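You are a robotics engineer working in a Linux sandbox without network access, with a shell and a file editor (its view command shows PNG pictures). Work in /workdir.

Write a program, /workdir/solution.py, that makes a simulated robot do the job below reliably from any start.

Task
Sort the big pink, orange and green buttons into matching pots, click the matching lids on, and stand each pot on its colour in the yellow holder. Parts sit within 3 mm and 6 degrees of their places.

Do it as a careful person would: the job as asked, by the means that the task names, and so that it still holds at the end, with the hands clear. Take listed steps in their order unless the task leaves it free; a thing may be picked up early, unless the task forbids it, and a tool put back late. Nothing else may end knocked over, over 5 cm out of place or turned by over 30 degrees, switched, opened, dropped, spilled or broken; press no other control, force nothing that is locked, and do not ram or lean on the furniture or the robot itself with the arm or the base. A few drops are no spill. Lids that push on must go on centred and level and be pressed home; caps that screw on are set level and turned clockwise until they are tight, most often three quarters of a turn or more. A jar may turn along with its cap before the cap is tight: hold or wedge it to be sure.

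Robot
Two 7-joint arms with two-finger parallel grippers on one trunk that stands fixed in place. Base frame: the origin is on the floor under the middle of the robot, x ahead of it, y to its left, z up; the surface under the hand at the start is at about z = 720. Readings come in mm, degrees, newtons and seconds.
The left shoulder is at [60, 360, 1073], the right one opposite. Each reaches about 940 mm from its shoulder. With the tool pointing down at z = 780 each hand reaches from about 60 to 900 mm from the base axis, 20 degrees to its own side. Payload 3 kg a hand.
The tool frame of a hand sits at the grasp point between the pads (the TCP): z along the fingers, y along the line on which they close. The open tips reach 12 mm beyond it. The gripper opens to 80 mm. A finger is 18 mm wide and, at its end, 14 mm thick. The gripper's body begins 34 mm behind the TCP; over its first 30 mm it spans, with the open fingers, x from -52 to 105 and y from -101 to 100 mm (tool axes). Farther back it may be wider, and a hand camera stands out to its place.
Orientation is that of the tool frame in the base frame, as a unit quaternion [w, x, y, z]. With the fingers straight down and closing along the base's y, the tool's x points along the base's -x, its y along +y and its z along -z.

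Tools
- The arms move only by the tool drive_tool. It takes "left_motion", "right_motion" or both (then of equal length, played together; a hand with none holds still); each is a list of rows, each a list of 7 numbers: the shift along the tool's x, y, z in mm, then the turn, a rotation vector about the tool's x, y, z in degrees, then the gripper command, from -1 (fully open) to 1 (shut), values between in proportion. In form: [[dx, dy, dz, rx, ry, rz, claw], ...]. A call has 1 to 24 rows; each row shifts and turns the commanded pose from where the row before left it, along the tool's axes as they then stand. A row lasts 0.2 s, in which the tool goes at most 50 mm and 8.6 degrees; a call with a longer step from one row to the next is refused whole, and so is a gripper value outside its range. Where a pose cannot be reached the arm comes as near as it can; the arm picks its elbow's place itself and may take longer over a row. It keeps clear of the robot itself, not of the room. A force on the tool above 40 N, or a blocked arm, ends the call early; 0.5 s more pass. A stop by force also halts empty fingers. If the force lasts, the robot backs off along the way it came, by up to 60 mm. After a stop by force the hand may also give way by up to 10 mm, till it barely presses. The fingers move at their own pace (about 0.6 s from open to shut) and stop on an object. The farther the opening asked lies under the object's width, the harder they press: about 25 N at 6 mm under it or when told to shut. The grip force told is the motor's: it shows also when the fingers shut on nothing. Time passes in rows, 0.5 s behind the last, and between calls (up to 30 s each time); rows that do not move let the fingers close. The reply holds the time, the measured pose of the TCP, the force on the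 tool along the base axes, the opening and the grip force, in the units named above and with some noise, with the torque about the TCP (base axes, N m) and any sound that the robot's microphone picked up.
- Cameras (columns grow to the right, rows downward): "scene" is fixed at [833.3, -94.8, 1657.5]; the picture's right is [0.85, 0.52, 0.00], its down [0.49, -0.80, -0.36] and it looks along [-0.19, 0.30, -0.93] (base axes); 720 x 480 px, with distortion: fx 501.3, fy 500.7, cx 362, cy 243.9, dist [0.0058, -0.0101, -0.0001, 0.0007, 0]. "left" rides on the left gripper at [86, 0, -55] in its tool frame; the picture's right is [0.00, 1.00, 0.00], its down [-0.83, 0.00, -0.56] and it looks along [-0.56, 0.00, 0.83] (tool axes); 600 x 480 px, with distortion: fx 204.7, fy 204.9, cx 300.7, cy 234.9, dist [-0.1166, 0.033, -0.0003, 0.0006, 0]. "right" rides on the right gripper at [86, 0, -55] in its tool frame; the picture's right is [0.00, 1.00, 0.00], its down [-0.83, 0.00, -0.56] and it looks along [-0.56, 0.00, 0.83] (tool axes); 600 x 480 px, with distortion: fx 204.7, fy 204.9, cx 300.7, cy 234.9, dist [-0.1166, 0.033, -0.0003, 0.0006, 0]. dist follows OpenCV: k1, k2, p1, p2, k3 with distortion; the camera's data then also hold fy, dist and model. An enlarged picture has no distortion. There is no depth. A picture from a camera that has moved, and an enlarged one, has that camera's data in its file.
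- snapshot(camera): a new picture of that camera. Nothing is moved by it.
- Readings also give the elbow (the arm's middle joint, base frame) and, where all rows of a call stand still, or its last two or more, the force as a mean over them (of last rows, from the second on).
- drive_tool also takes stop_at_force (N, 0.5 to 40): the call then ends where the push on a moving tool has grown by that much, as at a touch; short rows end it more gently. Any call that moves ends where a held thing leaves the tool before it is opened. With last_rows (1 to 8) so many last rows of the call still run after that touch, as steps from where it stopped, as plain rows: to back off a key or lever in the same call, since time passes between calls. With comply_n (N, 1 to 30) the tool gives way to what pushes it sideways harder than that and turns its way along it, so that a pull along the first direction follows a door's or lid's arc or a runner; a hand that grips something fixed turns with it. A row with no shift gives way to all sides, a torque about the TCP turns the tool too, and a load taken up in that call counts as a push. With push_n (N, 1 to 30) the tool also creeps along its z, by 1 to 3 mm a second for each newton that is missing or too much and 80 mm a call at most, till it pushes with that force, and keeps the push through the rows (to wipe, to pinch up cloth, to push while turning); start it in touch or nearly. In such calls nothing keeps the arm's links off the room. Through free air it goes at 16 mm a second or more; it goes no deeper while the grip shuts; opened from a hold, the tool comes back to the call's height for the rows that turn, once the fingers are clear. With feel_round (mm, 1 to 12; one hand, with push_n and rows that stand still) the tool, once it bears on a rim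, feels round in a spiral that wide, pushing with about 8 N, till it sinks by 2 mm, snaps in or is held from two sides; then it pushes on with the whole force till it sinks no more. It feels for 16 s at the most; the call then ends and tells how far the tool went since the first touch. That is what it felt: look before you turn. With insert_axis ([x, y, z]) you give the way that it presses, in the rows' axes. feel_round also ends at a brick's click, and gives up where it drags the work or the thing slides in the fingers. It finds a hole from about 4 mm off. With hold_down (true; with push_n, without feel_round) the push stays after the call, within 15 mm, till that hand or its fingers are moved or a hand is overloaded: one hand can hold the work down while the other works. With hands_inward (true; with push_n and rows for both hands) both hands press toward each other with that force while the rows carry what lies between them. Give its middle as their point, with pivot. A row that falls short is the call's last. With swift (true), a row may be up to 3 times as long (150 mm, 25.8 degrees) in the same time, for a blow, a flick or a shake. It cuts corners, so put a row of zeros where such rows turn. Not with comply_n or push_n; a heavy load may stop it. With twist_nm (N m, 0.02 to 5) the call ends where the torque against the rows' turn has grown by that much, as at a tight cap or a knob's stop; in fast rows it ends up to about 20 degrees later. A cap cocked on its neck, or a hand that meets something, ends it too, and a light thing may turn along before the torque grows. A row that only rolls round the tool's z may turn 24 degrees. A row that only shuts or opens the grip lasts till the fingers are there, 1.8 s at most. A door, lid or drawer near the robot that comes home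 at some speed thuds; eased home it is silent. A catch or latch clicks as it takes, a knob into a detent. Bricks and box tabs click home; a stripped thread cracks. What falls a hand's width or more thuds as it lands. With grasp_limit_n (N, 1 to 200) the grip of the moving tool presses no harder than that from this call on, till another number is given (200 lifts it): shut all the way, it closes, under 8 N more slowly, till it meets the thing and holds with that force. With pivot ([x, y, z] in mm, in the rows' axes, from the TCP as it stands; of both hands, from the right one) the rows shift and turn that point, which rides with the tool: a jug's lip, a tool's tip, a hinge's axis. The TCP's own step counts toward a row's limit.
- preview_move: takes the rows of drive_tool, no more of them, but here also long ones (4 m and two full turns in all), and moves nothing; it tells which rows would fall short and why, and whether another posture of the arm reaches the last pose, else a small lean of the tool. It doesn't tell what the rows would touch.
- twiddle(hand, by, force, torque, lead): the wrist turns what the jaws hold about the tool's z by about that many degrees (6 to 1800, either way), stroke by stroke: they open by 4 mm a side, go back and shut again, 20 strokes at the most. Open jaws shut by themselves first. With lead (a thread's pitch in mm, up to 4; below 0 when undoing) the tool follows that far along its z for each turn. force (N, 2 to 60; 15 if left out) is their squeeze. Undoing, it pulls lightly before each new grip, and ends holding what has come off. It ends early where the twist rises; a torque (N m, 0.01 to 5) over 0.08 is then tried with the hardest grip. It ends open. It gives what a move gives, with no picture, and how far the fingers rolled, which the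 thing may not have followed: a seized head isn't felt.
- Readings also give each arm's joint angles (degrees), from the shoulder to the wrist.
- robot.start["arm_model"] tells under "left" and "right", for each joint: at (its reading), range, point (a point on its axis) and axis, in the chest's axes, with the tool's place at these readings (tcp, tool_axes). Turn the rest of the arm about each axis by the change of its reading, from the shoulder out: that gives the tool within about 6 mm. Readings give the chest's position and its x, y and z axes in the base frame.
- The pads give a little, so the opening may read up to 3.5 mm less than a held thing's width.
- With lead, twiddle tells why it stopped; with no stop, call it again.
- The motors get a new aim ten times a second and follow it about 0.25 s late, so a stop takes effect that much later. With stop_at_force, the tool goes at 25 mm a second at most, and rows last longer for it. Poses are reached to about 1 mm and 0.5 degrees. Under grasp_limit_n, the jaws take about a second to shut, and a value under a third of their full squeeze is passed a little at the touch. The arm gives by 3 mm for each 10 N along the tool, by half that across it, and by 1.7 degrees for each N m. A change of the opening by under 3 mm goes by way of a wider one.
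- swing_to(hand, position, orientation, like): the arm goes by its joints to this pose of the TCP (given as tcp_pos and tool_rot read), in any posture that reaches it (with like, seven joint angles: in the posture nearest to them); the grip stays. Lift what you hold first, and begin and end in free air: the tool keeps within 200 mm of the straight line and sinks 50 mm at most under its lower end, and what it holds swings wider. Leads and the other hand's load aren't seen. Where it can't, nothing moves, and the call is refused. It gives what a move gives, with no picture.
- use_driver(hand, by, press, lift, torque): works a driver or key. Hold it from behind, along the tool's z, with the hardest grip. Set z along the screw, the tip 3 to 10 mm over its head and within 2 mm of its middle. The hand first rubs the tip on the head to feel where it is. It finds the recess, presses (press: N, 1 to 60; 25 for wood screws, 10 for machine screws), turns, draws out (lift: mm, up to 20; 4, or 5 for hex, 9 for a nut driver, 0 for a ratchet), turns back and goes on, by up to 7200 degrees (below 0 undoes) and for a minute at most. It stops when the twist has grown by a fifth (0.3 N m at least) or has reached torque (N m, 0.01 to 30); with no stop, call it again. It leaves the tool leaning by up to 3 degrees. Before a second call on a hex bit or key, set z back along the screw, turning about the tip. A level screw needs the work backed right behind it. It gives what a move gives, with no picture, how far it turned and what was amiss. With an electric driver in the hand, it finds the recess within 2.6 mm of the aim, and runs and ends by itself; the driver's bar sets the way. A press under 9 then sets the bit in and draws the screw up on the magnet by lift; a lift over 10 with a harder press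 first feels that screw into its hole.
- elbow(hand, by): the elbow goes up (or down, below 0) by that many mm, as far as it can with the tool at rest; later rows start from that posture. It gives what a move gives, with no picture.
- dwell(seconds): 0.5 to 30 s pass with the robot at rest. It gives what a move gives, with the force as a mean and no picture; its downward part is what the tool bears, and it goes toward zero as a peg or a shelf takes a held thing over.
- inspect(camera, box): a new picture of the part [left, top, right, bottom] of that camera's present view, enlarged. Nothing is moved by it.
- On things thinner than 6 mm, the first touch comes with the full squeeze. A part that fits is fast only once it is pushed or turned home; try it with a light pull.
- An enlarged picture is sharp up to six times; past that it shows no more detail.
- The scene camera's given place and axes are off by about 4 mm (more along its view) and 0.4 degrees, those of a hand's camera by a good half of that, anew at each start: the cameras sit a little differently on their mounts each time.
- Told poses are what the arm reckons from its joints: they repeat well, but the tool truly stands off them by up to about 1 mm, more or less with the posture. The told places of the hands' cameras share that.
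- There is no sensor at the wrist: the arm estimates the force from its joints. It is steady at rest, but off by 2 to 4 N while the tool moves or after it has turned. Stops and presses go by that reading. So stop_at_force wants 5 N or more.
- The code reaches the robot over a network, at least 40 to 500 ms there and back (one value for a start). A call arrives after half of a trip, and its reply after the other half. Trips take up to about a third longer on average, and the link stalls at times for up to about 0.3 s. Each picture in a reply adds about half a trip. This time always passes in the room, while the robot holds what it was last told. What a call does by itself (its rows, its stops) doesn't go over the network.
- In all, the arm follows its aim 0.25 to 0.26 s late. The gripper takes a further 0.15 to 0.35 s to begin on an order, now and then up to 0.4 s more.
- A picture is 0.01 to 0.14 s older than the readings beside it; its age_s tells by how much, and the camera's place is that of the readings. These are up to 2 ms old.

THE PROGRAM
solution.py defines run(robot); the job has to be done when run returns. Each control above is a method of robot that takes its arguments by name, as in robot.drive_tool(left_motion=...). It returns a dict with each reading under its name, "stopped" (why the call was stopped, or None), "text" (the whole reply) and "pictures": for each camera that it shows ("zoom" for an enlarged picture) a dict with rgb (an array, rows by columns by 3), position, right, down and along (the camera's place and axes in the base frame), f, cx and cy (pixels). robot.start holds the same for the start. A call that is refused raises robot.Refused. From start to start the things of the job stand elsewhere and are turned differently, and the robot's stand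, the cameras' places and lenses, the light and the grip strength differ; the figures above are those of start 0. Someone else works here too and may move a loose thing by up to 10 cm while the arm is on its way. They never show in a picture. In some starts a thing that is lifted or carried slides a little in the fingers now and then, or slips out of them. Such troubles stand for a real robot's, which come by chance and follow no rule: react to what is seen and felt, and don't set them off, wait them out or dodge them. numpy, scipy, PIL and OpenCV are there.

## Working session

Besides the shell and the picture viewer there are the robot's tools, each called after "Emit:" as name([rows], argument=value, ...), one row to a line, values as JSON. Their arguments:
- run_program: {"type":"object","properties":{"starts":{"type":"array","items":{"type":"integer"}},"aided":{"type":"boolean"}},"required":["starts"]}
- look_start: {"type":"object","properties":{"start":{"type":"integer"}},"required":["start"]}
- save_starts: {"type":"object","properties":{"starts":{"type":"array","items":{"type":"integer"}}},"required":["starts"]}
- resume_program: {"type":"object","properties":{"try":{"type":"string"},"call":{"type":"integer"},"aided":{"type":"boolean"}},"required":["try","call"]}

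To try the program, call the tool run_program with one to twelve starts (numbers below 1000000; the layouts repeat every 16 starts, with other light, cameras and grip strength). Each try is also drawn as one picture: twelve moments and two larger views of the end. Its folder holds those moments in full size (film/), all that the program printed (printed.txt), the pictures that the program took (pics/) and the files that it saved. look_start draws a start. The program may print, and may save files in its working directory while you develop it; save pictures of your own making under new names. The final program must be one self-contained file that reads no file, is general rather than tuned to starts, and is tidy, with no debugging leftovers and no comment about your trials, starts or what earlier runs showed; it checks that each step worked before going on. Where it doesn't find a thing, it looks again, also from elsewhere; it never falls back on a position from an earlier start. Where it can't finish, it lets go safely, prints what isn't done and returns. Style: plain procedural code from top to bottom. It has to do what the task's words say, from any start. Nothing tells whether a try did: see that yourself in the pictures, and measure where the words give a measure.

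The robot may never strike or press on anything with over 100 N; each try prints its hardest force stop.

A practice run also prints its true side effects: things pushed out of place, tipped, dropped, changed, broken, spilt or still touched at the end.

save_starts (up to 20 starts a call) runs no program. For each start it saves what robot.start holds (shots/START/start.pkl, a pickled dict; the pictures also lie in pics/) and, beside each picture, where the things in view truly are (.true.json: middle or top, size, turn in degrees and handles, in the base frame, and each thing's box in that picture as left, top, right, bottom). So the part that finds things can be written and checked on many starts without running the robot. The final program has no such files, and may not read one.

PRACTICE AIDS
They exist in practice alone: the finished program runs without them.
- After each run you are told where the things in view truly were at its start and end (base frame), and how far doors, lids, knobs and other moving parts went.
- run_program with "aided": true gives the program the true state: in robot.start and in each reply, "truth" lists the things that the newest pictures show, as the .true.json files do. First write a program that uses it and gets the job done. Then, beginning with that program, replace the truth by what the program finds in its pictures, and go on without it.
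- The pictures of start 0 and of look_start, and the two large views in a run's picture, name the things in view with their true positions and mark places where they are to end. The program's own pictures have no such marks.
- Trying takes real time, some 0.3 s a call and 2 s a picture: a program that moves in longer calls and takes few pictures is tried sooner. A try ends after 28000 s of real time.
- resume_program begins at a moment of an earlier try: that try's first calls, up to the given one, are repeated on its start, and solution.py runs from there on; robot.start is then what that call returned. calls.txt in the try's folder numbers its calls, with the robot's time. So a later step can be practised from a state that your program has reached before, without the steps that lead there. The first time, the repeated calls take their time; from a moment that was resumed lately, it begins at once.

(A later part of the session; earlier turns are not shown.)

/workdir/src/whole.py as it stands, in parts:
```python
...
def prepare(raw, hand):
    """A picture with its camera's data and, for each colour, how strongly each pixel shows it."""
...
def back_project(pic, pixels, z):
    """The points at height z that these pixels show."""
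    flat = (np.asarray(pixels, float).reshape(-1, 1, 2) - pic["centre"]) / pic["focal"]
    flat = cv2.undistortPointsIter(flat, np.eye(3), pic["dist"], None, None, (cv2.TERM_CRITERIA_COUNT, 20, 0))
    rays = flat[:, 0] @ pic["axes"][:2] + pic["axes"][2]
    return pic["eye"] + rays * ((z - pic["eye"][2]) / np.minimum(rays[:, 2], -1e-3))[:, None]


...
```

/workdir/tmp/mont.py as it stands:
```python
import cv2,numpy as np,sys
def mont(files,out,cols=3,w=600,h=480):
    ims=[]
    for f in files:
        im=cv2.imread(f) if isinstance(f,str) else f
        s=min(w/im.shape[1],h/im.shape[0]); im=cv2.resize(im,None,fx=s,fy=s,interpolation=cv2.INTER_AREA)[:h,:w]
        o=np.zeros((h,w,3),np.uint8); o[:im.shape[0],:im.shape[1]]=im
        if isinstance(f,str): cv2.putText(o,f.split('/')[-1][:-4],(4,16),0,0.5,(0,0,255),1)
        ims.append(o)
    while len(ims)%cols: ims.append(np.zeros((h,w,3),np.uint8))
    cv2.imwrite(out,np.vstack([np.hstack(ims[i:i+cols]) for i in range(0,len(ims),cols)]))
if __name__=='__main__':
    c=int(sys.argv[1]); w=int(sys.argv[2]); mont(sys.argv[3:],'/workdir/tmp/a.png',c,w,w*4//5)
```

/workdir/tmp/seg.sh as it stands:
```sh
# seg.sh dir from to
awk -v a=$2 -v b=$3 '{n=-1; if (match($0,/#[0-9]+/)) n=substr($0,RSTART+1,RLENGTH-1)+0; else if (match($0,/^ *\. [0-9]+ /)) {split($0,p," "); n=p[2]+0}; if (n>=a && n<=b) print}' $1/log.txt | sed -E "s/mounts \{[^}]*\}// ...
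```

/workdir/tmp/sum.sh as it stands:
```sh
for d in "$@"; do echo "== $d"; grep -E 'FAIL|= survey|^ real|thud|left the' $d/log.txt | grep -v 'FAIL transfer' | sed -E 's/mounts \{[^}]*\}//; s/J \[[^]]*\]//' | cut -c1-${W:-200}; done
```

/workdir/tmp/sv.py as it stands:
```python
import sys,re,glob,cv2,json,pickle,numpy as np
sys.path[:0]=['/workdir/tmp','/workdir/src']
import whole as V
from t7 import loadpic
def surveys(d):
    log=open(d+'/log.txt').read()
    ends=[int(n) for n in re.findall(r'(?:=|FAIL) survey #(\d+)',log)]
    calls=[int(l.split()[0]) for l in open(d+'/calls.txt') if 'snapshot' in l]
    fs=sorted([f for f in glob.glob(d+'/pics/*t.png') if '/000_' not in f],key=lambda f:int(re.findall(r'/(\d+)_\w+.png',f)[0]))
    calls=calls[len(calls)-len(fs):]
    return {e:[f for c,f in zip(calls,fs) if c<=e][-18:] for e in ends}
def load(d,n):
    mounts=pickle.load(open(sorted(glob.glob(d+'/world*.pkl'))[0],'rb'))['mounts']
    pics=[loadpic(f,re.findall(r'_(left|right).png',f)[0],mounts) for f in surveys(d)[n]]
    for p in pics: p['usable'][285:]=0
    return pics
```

```bash
cd /workdir && sh tmp/sum.sh runs/010_start9 runs/010_start11 runs/010_start23 | cut -c1-220
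```

```text
== runs/010_start9
 = survey #29 button:9 lid:3 pot:3 closed:0 stood:0 hole:3  tilted set()
 = survey #246 button:0 lid:3 pot:3 closed:0 stood:0 hole:3  tilted set()
 = survey #324 button:0 lid:0 pot:0 closed:3 stood:0 hole:3  tilted set()
     FAIL locate #344 green stood [790.8  57.5 719.8   0.    0. ] 0.60 err [-0.2  0.5 -4.7] tilt 0
   FAIL stand_in #344 [('ton', [4, -2, 20], 0), ('ton', [5, -1, 13], 0), ('ton', [-1, -1, 28], 0), ('pot', [0, -1, 20], 0), ('lid', [0, -1, 34], 0)]
 = survey #374 button:0 lid:0 pot:0 closed:2 stood:1 hole:3  tilted set()
     FAIL locate #392 pink stood [790.8 193.5 720.1   0.    0. ] 0.60 err [-1.2  0.5 -4.4] tilt 0
   FAIL stand_in #392 [('ton', [3, 0, 20], 0), ('ton', [4, -1, 13], 0), ('ton', [3, 0, 28], 0), ('pot', [1, -1, 20], 0), ('lid', [1, -1, 34], 0)]
 FAIL survey #422 button:0 lid:0 pot:0 closed:1 stood:2 hole:3  tilted set()
 = survey #452 button:0 lid:0 pot:0 closed:2 stood:1 hole:3  tilted set()
   . 461 847.4 left 3  [792.1, 159.8, 806.5] F [-1.3, -0.1, 0.0] w 0.0 31.2  stopped in row 3 (left hand): the held thing left the tool; the commanded pose is now the measured one
   FAIL carry #461 
 = survey #492 button:0 lid:0 pot:0 closed:1 stood:1 hole:3  tilted set()
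   FAIL locate #514 orange hole [791.3 125.6 720.1   0.    0. ] 0.43 err [-0.7  0.6  0.6] tilt 0
 = survey #548 button:0 lid:0 pot:0 closed:2 stood:1 hole:3  tilted set()
   . 573 1050.8 left 5  [722.0, -19.0, 807.2] F [-0.3, 0.4, -0.1] w 0.0 30.5  stopped in row 5 (left hand): the held thing left the tool; the commanded pose is now the measured one
   FAIL carry #573 
 FAIL survey #604 button:0 lid:0 pot:0 closed:1 stood:2 hole:3  tilted set()
 real 919.0275218486786
== runs/010_start11
 = survey #29 button:9 lid:3 pot:3 closed:0 stood:0 hole:3  tilted set()
   FAIL put_in_pot #149 [('ton', [-13, 14, 35], 0), ('ton', [0, -3, 8], 0), ('pot', [0, 0, 15], 0)]
 = survey #179 button:2 lid:3 pot:3 closed:0 stood:0 hole:3  tilted set()
 = survey #254 button:1 lid:3 pot:2 closed:0 stood:0 hole:3  tilted {('coat button', (724.0, -213.0, 735.0), 180)}
 = survey #316 button:1 lid:1 pot:0 closed:2 stood:0 hole:3  tilted {('coat button', (724.0, -213.0, 735.0), 180)}
 = survey #398 button:0 lid:1 pot:1 closed:0 stood:2 hole:3  tilted {('coat button', (724.0, -213.0, 735.0), 180)}
   FAIL click_on #410 [('ton', [0, 1, 15], 180), ('ton', [-12, 14, 35], 0), ('ton', [1, -4, 8], 0), ('pot', [1, -1, 15], 0), ('lid', [-8, -1, 60], 0)]
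 = survey #444 button:0 lid:1 pot:1 closed:0 stood:1 hole:3  tilted {('coat button', (724.0, -213.0, 735.0), 180)}
     FAIL press_home #458 
   FAIL click_on #458 [('ton', [-1, 1, 14], 180), ('ton', [-13, 14, 34], 0), ('ton', [0, -4, 7], 0), ('pot', [0, -1, 14], 0), ('lid', [-8, 6, 58], 0)]
   FAIL carry #459 
   FAIL set_down #459 
 = survey #493 button:0 lid:1 pot:1 closed:0 stood:1 hole:3  tilted {('coat button', (721.0, -210.0, 735.0), 180)}
     FAIL press_home #507 
   FAIL click_on #507 [('ton', [0, 1, 15], 180), ('ton', [-10, 12, 35], 0), ('ton', [1, -4, 8], 0), ('pot', [1, -1, 15], 0), ('lid', [1, 7, 60], 0)]
 = survey #544 button:0 lid:1 pot:1 closed:0 stood:2 hole:3  tilted {('coat button', (721.0, -208.0, 735.0), 180)}
     FAIL press_home #559 
   FAIL click_on #559 [('ton', [-1, 1, 15], 180), ('ton', [-9, 11, 35], 0), ('ton', [0, -4, 8], 0), ('pot', [0, -1, 15], 0), ('lid', [-8, 7, 59], 0)]
   FAIL carry #560 
   FAIL set_down #560 
 = survey #596 button:0 lid:1 pot:1 closed:0 stood:1 hole:3  tilted {('coat button', (721.0, -201.0, 735.0), 180)}
 real 950.6451873779297
== runs/010_start23
 = survey #29 button:9 lid:3 pot:3 closed:0 stood:0 hole:3  tilted set()
   FAIL locate #74 green button [600.4 151.1 719.9   0.    0. ] 0.62 err [ 0.4 -0.9 -0.3] tilt 0
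   FAIL pick #74 
 = survey #103 button:6 lid:3 pot:3 closed:0 stood:0 hole:3  tilted set()
   FAIL pick #127 
 = survey #158 button:5 lid:3 pot:3 closed:0 stood:0 hole:3  tilted set()
 = survey #298 button:0 lid:3 pot:3 closed:0 stood:0 hole:3  tilted set()
 = survey #376 button:0 lid:0 pot:0 closed:3 stood:0 hole:3  tilted set()
   FAIL carry #386 
 = survey #420 button:0 lid:0 pot:0 closed:3 stood:0 hole:3  tilted set()
   FAIL carry #429 
 = survey #462 button:0 lid:0 pot:0 closed:3 stood:0 hole:3  tilted set()
     FAIL locate #482 green stood [855.4   5.  719.9   0.    0. ] 0.60 err [ 0.4 -2.  -4.6] tilt 0
   FAIL stand_in #482 [('ton', [4, 4, 20], 0), ('ton', [0, 2, 28], 0), ('ton', [2, 2, 13], 0), ('pot', [0, 2, 20], 0), ('lid', [0, 2, 34], 0)]
 = survey #512 button:0 lid:0 pot:0 closed:2 stood:1 hole:3  tilted set()
     FAIL locate #531 pink stood [842.3 140.5 720.1   0.    0. ] 0.62 err [-0.7 -2.5 -4.4] tilt 0
   FAIL stand_in #531 [('ton', [1, 3, 28], 0), ('ton', [2, 1, 13], 0), ('ton', [1, 3, 20], 0), ('pot', [1, 2, 20], 0), ('lid', [1, 2, 34], 0)]
 = survey #561 button:0 lid:0 pot:0 closed:2 stood:1 hole:3  tilted set()
   FAIL carry #601 
 real 866.64608502388
```

```bash
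cd /workdir && python3 - <<'E'
import re,glob,numpy as np
np.set_printoptions(linewidth=200)
for d in sorted(glob.glob('runs/0[01][089]_start*')):
    log=open(d+'/log.txt').read()
    for h in ('left','right'):
        J=np.array([m.split() for m in re.findall(r' %s \d+ .* J \[([^]]*)\]'%h,log)],int)
        print(d[5:],h[0],len(J),J.min(0),J.max(0))
E
```

```text
008_start0 l 162 [ -41   -3    8   51  -54   12 -164] [ 31  75  35 148   2  65  51]
008_start0 r 50 [ -22   -3   -2   55  -30   27 -152] [ 29  73  27 148   1  59  14]
009_start1 l 161 [ -38   -3   -4   36  -57   25 -170] [ 37  80  36 148   2  84  47]
009_start1 r 92 [ -16   -3   -8   39  -41   24 -180] [ 39  73  32 148   7  69  69]
009_start2 l 108 [ -23   -3   -5   47  -56   19 -181] [ 38  82  37 148   1  64  52]
009_start2 r 166 [ -37   -4   -5   34  -75   19 -172] [ 32  83  45 148   3  72  60]
009_start3 l 70 [-20  -3 -13  38 -33   6 -61] [ 42  74  21 148   1  69  37]
009_start3 r 140 [ -28   -3    5   50  -40   18 -169] [ 26  70  37 148   2  64  49]
009_start4 l 128 [ -23   -3  -12   40 -165  -33 -171] [ 30  78  37 148  45  87  57]
009_start4 r 54 [ -76   -8    9   49  -38   31 -176] [ 30  74  69 148  12  63  82]
009_start5 l 148 [ -44   -3    4   47  -59   10 -173] [ 27  74  40 148   2  69  -4]
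009_start5 r 63 [ -31   -3   -2   45  -25   31 -131] [ 42  73  24 148   2  68  57]
009_start6 l 137 [ -78   -8   -8   24 -146   -8 -180] [ 40  97  72 148  13  79  56]
009_start6 r 77 [ -22   -3    2   52  -83   -2 -176] [ 22  83  42 148   2  62  57]
009_start7 l 103 [ -43   -3    8   27  -78   20 -173] [ 23  88  47 148   4  82  32]
009_start7 r 161 [ -17   -3  -20   36  -37   25 -182] [ 48  74  32 148  10  70  75]
009_start8 l 150 [ -48   -3   -2   38 -106   -4 -174] [ 28  83  42 148  45  73  91]
009_start8 r 103 [-61  -4   9  37 -53  32 -70] [ 35  78  54 148   6  71  91]
010_start10 l 135 [-103   -8   -6   47  -51   15 -167] [ 35  78  92 148  14  61   6]
010_start10 r 134 [-109   -5   -5   52  -52   13 -185] [ 28  75  99 148   8  64   2]
010_start11 l 77 [-109   -4   -6   33  -85   16 -184] [ 28  92  99 148   6  65   6]
010_start11 r 238 [-147  -87   -7   46  -46   10 -210] [ 33  76 164 148  66  65  16]
010_start12 l 170 [-106   -3   -8   42  -68   23 -168] [ 38  85  95 148   3  70  45]
010_start12 r 67 [-107   -4  -13   57  -38   33 -166] [ 34  70  96 148   5  57  29]
010_start13 l 72 [-109   -3  -36   44  -56   16 -162] [ 48  74  99 148   7  61  12]
010_start13 r 148 [-139  -83   -4   47  -58   27 -192] [ 27  72 144 148  72  67   9]
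010_start14 l 100 [-107   -9   -2   38  -97   34 -174] [ 15  91  97 147  14  64  -1]
010_start14 r 204 [-103   -6  -10   46  -93   29 -200] [ 29  86  92 148  10  66  23]
010_start15 l 133 [-107   -3   -4   42  -80   21 -175] [ 27  88  97 148   5  74  10]
010_start15 r 86 [-116  -10   -7   53  -40   25 -192] [ 31  72 108 148  16  59  23]
010_start18 l 171 [-149  -82  -11   41  -58   18 -209] [ 32  79 164 148  76  87  56]
010_start18 r 180 [-153  -79  -10   46  -62    7 -209] [ 33  79 154 148  61  67  49]
010_start20 l 126 [-111   -4  -21   37  -68   22 -181] [ 34  79 101 148  53  86  52]
010_start20 r 103 [-105   -8  -10   40  -76   31 -196] [ 22  89  94 148  13  64  21]
010_start23 l 145 [-153  -87   -7   45  -44   10 -210] [ -1  71 165 148  73  72  16]
010_start23 r 163 [-141  -82   -4   42  -62    9 -209] [ 35  81 164 148  54  68  49]
010_start9 l 162 [-104   -5  -29   48  -70   20 -180] [ 32  84  94 148  15  72  69]
010_start9 r 142 [-141  -83   -6   49  -48   35 -203] [ 32  75 141 148  79  68  13]
```

```bash
cd /workdir && W=170 sh tmp/seg.sh runs/010_start23 116 130; W=200 sh tmp/seg.sh runs/010_start9 453 462;  W=200 sh tmp/seg.sh runs/010_start9 566 574
```

```text
     . 116 181.5 right 1  [798.0, -95.3, 765.6] F [-0.2, -0.9, 2.0] w 36.8 0.1 J [ 14  71  11  51 -12  59  23]
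     . 117 182.8 right 3  [798.2, -95.4, 787.8] F [0.2, -0.7, 0.6] w 36.8 0.1 J [ 14  68  11  53 -12  60  23]
     . 118 184.0 right 2  [814.0, -94.8, 817.4] F [0.3, -0.4, 1.4] w 36.8 0.0 J [ 15  71  11  42 -12  68  21]
     = count_in #119 3
   = put_in_pot #119 [('ton', [4, 2, 15], 0), ('ton', [0, -1, 23], 0), ('ton', [2, -1, 8], 0), ('pot', [0, 0, 15], 0)]
 = transfer #119 
 transfer #119 t=184.0 pink button [803.7 336.6 720.    0.    0. ] -> pink pot [750.9 -12.8 720.4   0.    0. ]
   = plan #119 left direct=True merit 18.4 room [30.3 50. ] take [ 803.7  336.6  733.9 -151.8    0. ] put [ 750.9  -12.8  766.8 -154.3    0. ]
   . 120 188.0 right 13  [499.2, -419.5, 919.4] F [0.3, 0.2, 1.6] w 36.8 0.1 J [-14  -3   6 148   0  35  18]
   . 121 191.0 left 10  [803.5, 336.5, 785.9] F [2.3, -4.7, 3.0] w 37.0 0.1 J [ -24   65   39   72  -43   57 -131]
   = locate #122 pink button [803.6 335.7 720.    0.    0. ] 0.98 err [ 0.6 -1.3 -0.2] tilt 0
   . 123 192.5 left 2  [803.8, 336.0, 781.2] F [2.5, -4.0, 4.7] w 37.0 0.0 J [ -24   66   39   71  -43   57 -131]
   . 124 193.6 left 2  [803.8, 335.8, 782.1] F [3.1, -4.1, 4.4] w 37.0 0.0 J [ -24   66   39   70  -42   58 -131]
   . 125 194.8 left 2  [803.7, 335.9, 782.1] F [2.2, -4.7, 3.3] w 37.0 0.0 J [ -24   66   39   71  -43   57 -131]
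   . 126 198.7 left 16 S7 [804.5, 335.4, 732.8] F [0.1, 0.8, 1.1] w 37.0 0.2 J [ -22   71   36   68  -44   54 -132]
   . 127 200.1 left 1  [804.4, 335.5, 732.7] F [0.2, 1.6, 1.3] w 0.0 17.1 J [ -22   71   36   68  -44   54 -132]
   FAIL pick #127 
   . 128 201.4 left 1  [804.4, 335.5, 732.7] F [0.3, 1.6, 0.5] w 37.0 0.0 J [ -22   71   36   68  -44   54 -132]
   . 129 203.1 left 5  [804.2, 335.4, 787.1] F [-0.2, 1.0, 1.5] w 37.0 0.1 J [ -25   66   40   71  -44   58 -131]
 FAIL transfer #129 
 survey #129 t=203.1
   . 130 204.7 left 4  [803.8, 334.9, 817.0] F [0.8, 2.3, -1.0] w 37.0 0.0 J [ -25   62   41   73  -42   60 -131]
   . 453 831.1 right 8  [500.5, -416.6, 920.3] F [-0.4, -0.1, 3.0] w 59.7 0.0 J [-113   10  104  147  -17   37 -170]
   . 454 834.8 left 14  [792.9, 193.1, 807.9] F [-0.6, -0.3, -0.3] w 60.0 0.1 J [-18  70  51  68 -53  65 -56]
   = locate #455 pink closed [792.  193.1 725.1   0.    0. ] 0.67 err [-0.   0.1  0.6] tilt 0
   . 456 836.9 left 3  [793.2, 193.0, 783.0] F [0.2, 0.4, -0.7] w 60.0 0.0 J [-17  72  49  67 -54  63 -56]
   . 457 838.2 left 2  [791.9, 193.5, 783.4] F [0.4, 0.2, -1.7] w 60.0 0.1 J [-17  72  49  68 -54  63 -56]
   . 458 841.0 left 10 S7 [792.6, 193.2, 758.2] F [-1.3, -1.1, 0.8] w 60.0 0.1 J [-16  74  48  66 -54  62 -57]
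   . 459 843.0 left 1  [792.6, 193.2, 758.4] F [-0.9, -0.9, 0.9] w 48.7 39.7 J [-16  74  48  66 -54  62 -57]
   = pick #459 
   . 460 844.9 left 5  [792.0, 193.8, 806.5] F [-0.8, -0.6, 0.6] w 48.7 39.9 J [-18  70  51  68 -54  65 -56]
   . 461 847.4 left 3  [792.1, 159.8, 806.5] F [-1.3, -0.1, 0.0] w 0.0 31.2 J [-14  71  50  65 -53  66 -55] stopped in row 3 (left hand): the held thing left the tool; the commanded pose is now the me
   FAIL carry #461 
   . 462 849.0 left 1  [792.1, 159.8, 806.5] F [-1.4, 0.1, -0.1] w 59.7 0.0 J [-14  71  50  65 -53  66 -55]
 FAIL transfer #462 
 survey #462 t=849.0
     . 566 1036.5 left 2  [777.8, 218.6, 798.1] F [0.6, -1.1, 0.2] w 60.3 0.0 J [ -28   75   61   75  -66   67 -136]
     = locate #567 pink stood [792.2 194.  720.1   0.    0. ] 0.81 err [-0.8  0.  -4.4] tilt 0
   = stand_in #567 [('ton', [0, 2, 20], 0), ('ton', [4, 1, 13], 0), ('ton', [5, 0, 28], 0), ('pot', [2, 1, 20], 0), ('lid', [2, 1, 34], 0)]
 = transfer #567 
 transfer #567 t=1036.5 orange closed [721.5 -19.1 720.2   0.    0. ] -> orange hole [791.  125.5 719.9   0.    0. ]
   = plan #567 left direct=True merit 19.6 room [32.5 19. ] take [721.5 -19.1 753.2 -89.8   0. ] put [791.  125.5 757.9 -89.8   0. ]
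   . 568 1040.7 left 13  [722.0, -26.8, 798.7] F [1.0, -0.2, 0.6] w 60.3 0.1 J [  1  75  54  61 -58  68 -39]
   = locate #569 orange closed [722.4 -19.2 720.2   0.    0. ] 1.00 err [-0.6  0.8  0.7] tilt 0
   . 570 1043.4 left 2  [722.0, -18.6, 783.6] F [0.0, -0.6, 1.5] w 60.3 0.1 J [  0  76  54  62 -58  67 -39]
   . 571 1046.5 left 11 S7 [722.4, -19.3, 754.1] F [0.2, 0.2, -0.4] w 60.3 0.1 J [  2  79  52  59 -58  65 -40]
   . 572 1048.3 left 1  [722.4, -19.2, 754.2] F [0.1, 0.5, -0.3] w 49.0 40.2 J [  2  79  52  59 -58  65 -40]
   = pick #572 
   . 573 1050.8 left 5  [722.0, -19.0, 807.2] F [-0.3, 0.4, -0.1] w 0.0 30.5 J [ -1  74  55  63 -58  68 -39] stopped in row 5 (left hand): the held thing left the tool; the commanded pose is now the m
   FAIL carry #573 
   . 574 1052.5 left 1  [722.0, -19.0, 807.2] F [-0.5, 0.2, 0.1] w 60.3 0.1 J [ -1  74  55  63 -58  68 -39]
 FAIL transfer #574 
 survey #574 t=1052.5
```

```bash
cd /workdir && ls shots | tr '\n' ' '; python3 - <<'E'
import json,glob,numpy as np,collections
D=collections.defaultdict(list)
for f in glob.glob('shots/*/pics/*scene.true.json'):
    j=json.load(open(f)); ts=j if isinstance(j,list) else j.get('things',j)
    for t in ts: D[t['name']].append((t.get('centre') or t.get('top'),t['size']))
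for k,v in D.items():
    c=np.array([a for a,b in v]); s=np.array([b for a,b in v]); print(k,len(v),c.min(0),c.max(0),s.max(0))
E
python3 tmp/mont.py 2 600 shots/{1,2,9,11}/pics/000_scene.png
```

```text
0 1 10 11 12 13 14 15 2 3 4 5 6 7 8 9 pot holder 16 [740. -17. 730.] [852. 150. 730.] [202.  62.  21.]
coat button 144 [ 495. -210.  724.] [880. 444. 728.] [28. 28.  8.]
button pot 48 [ 541. -300.  735.] [843.  37. 735.] [44. 44. 31.]
pot lid 48 [ 515. -305.  725.] [787.  51. 725.] [50. 50. 10.]
```

View /workdir/tmp/a.png

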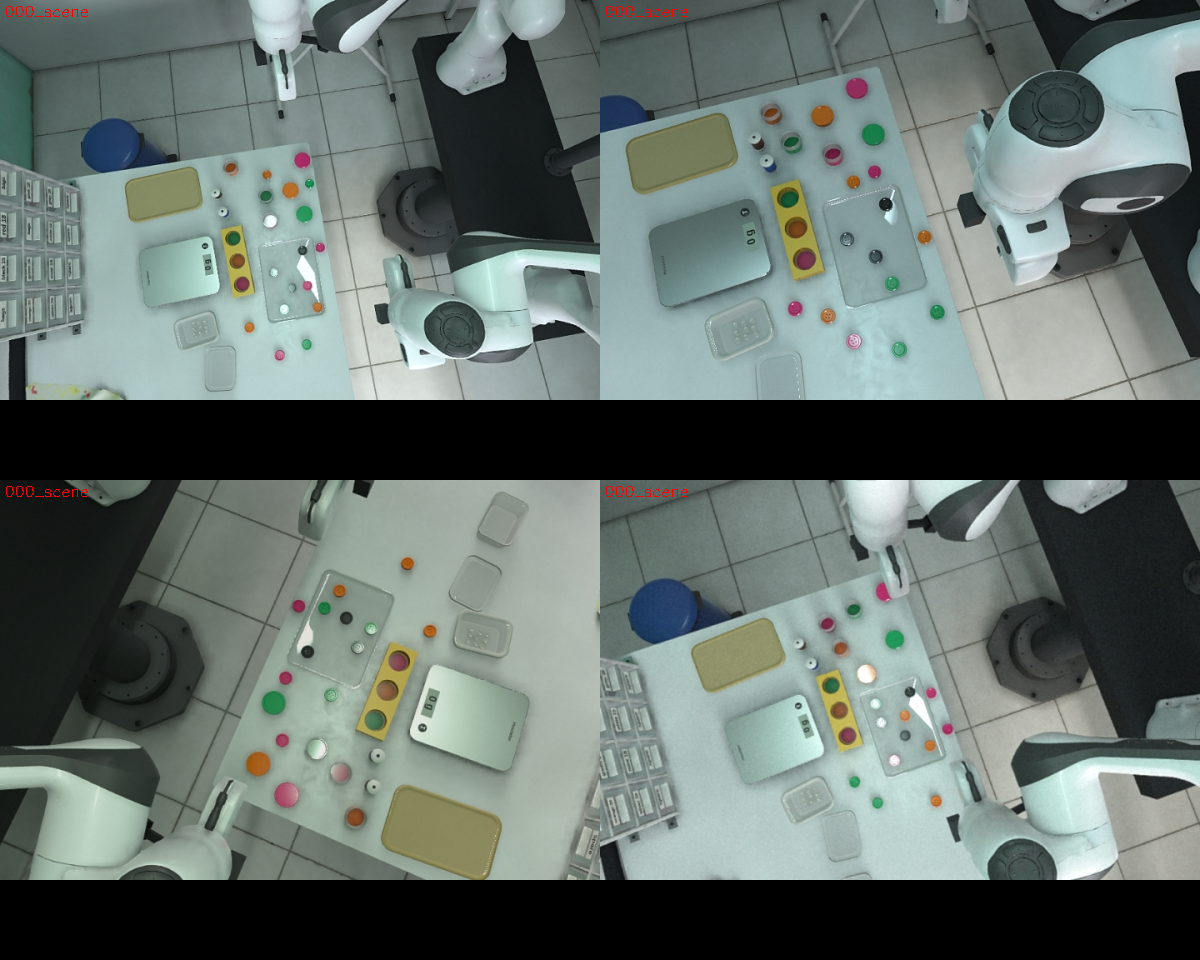

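```bash
cd /workdir && python3 - <<'E'
import sys,pickle,numpy as np,cv2
sys.path[:0]=['tmp','src']
import whole as V
from mont import mont
s=pickle.load(open('shots/1/start.pkl','rb'))
p=V.prepare(s['pictures']['scene'],'scene')
print(V.back_project(p,np.array([[252,116],[388,98],[240,10],[378,60]])*1.2,0))
print(V.back_project(p,np.array([[317,143],[60,180]])*1.2,720))
import sv
fs=sv.surveys('runs/010_start9')[29]
mont([f for f in fs if 'right' in f][3:7]+[f for f in fs if 'left' in f][6:8],'tmp/a.png',3,500,400)
E
```

```text
[[  806.16593677  -672.0622823      0.        ]
 [   44.0198775   -656.01915861     0.        ]
 [  786.49824218 -1348.85729124     0.        ]
 [   51.04637728  -895.72388038     0.        ]]
[[ 558.09105597 -189.059532    720.        ]
 [1370.90787838 -198.54189517  720.        ]]
```

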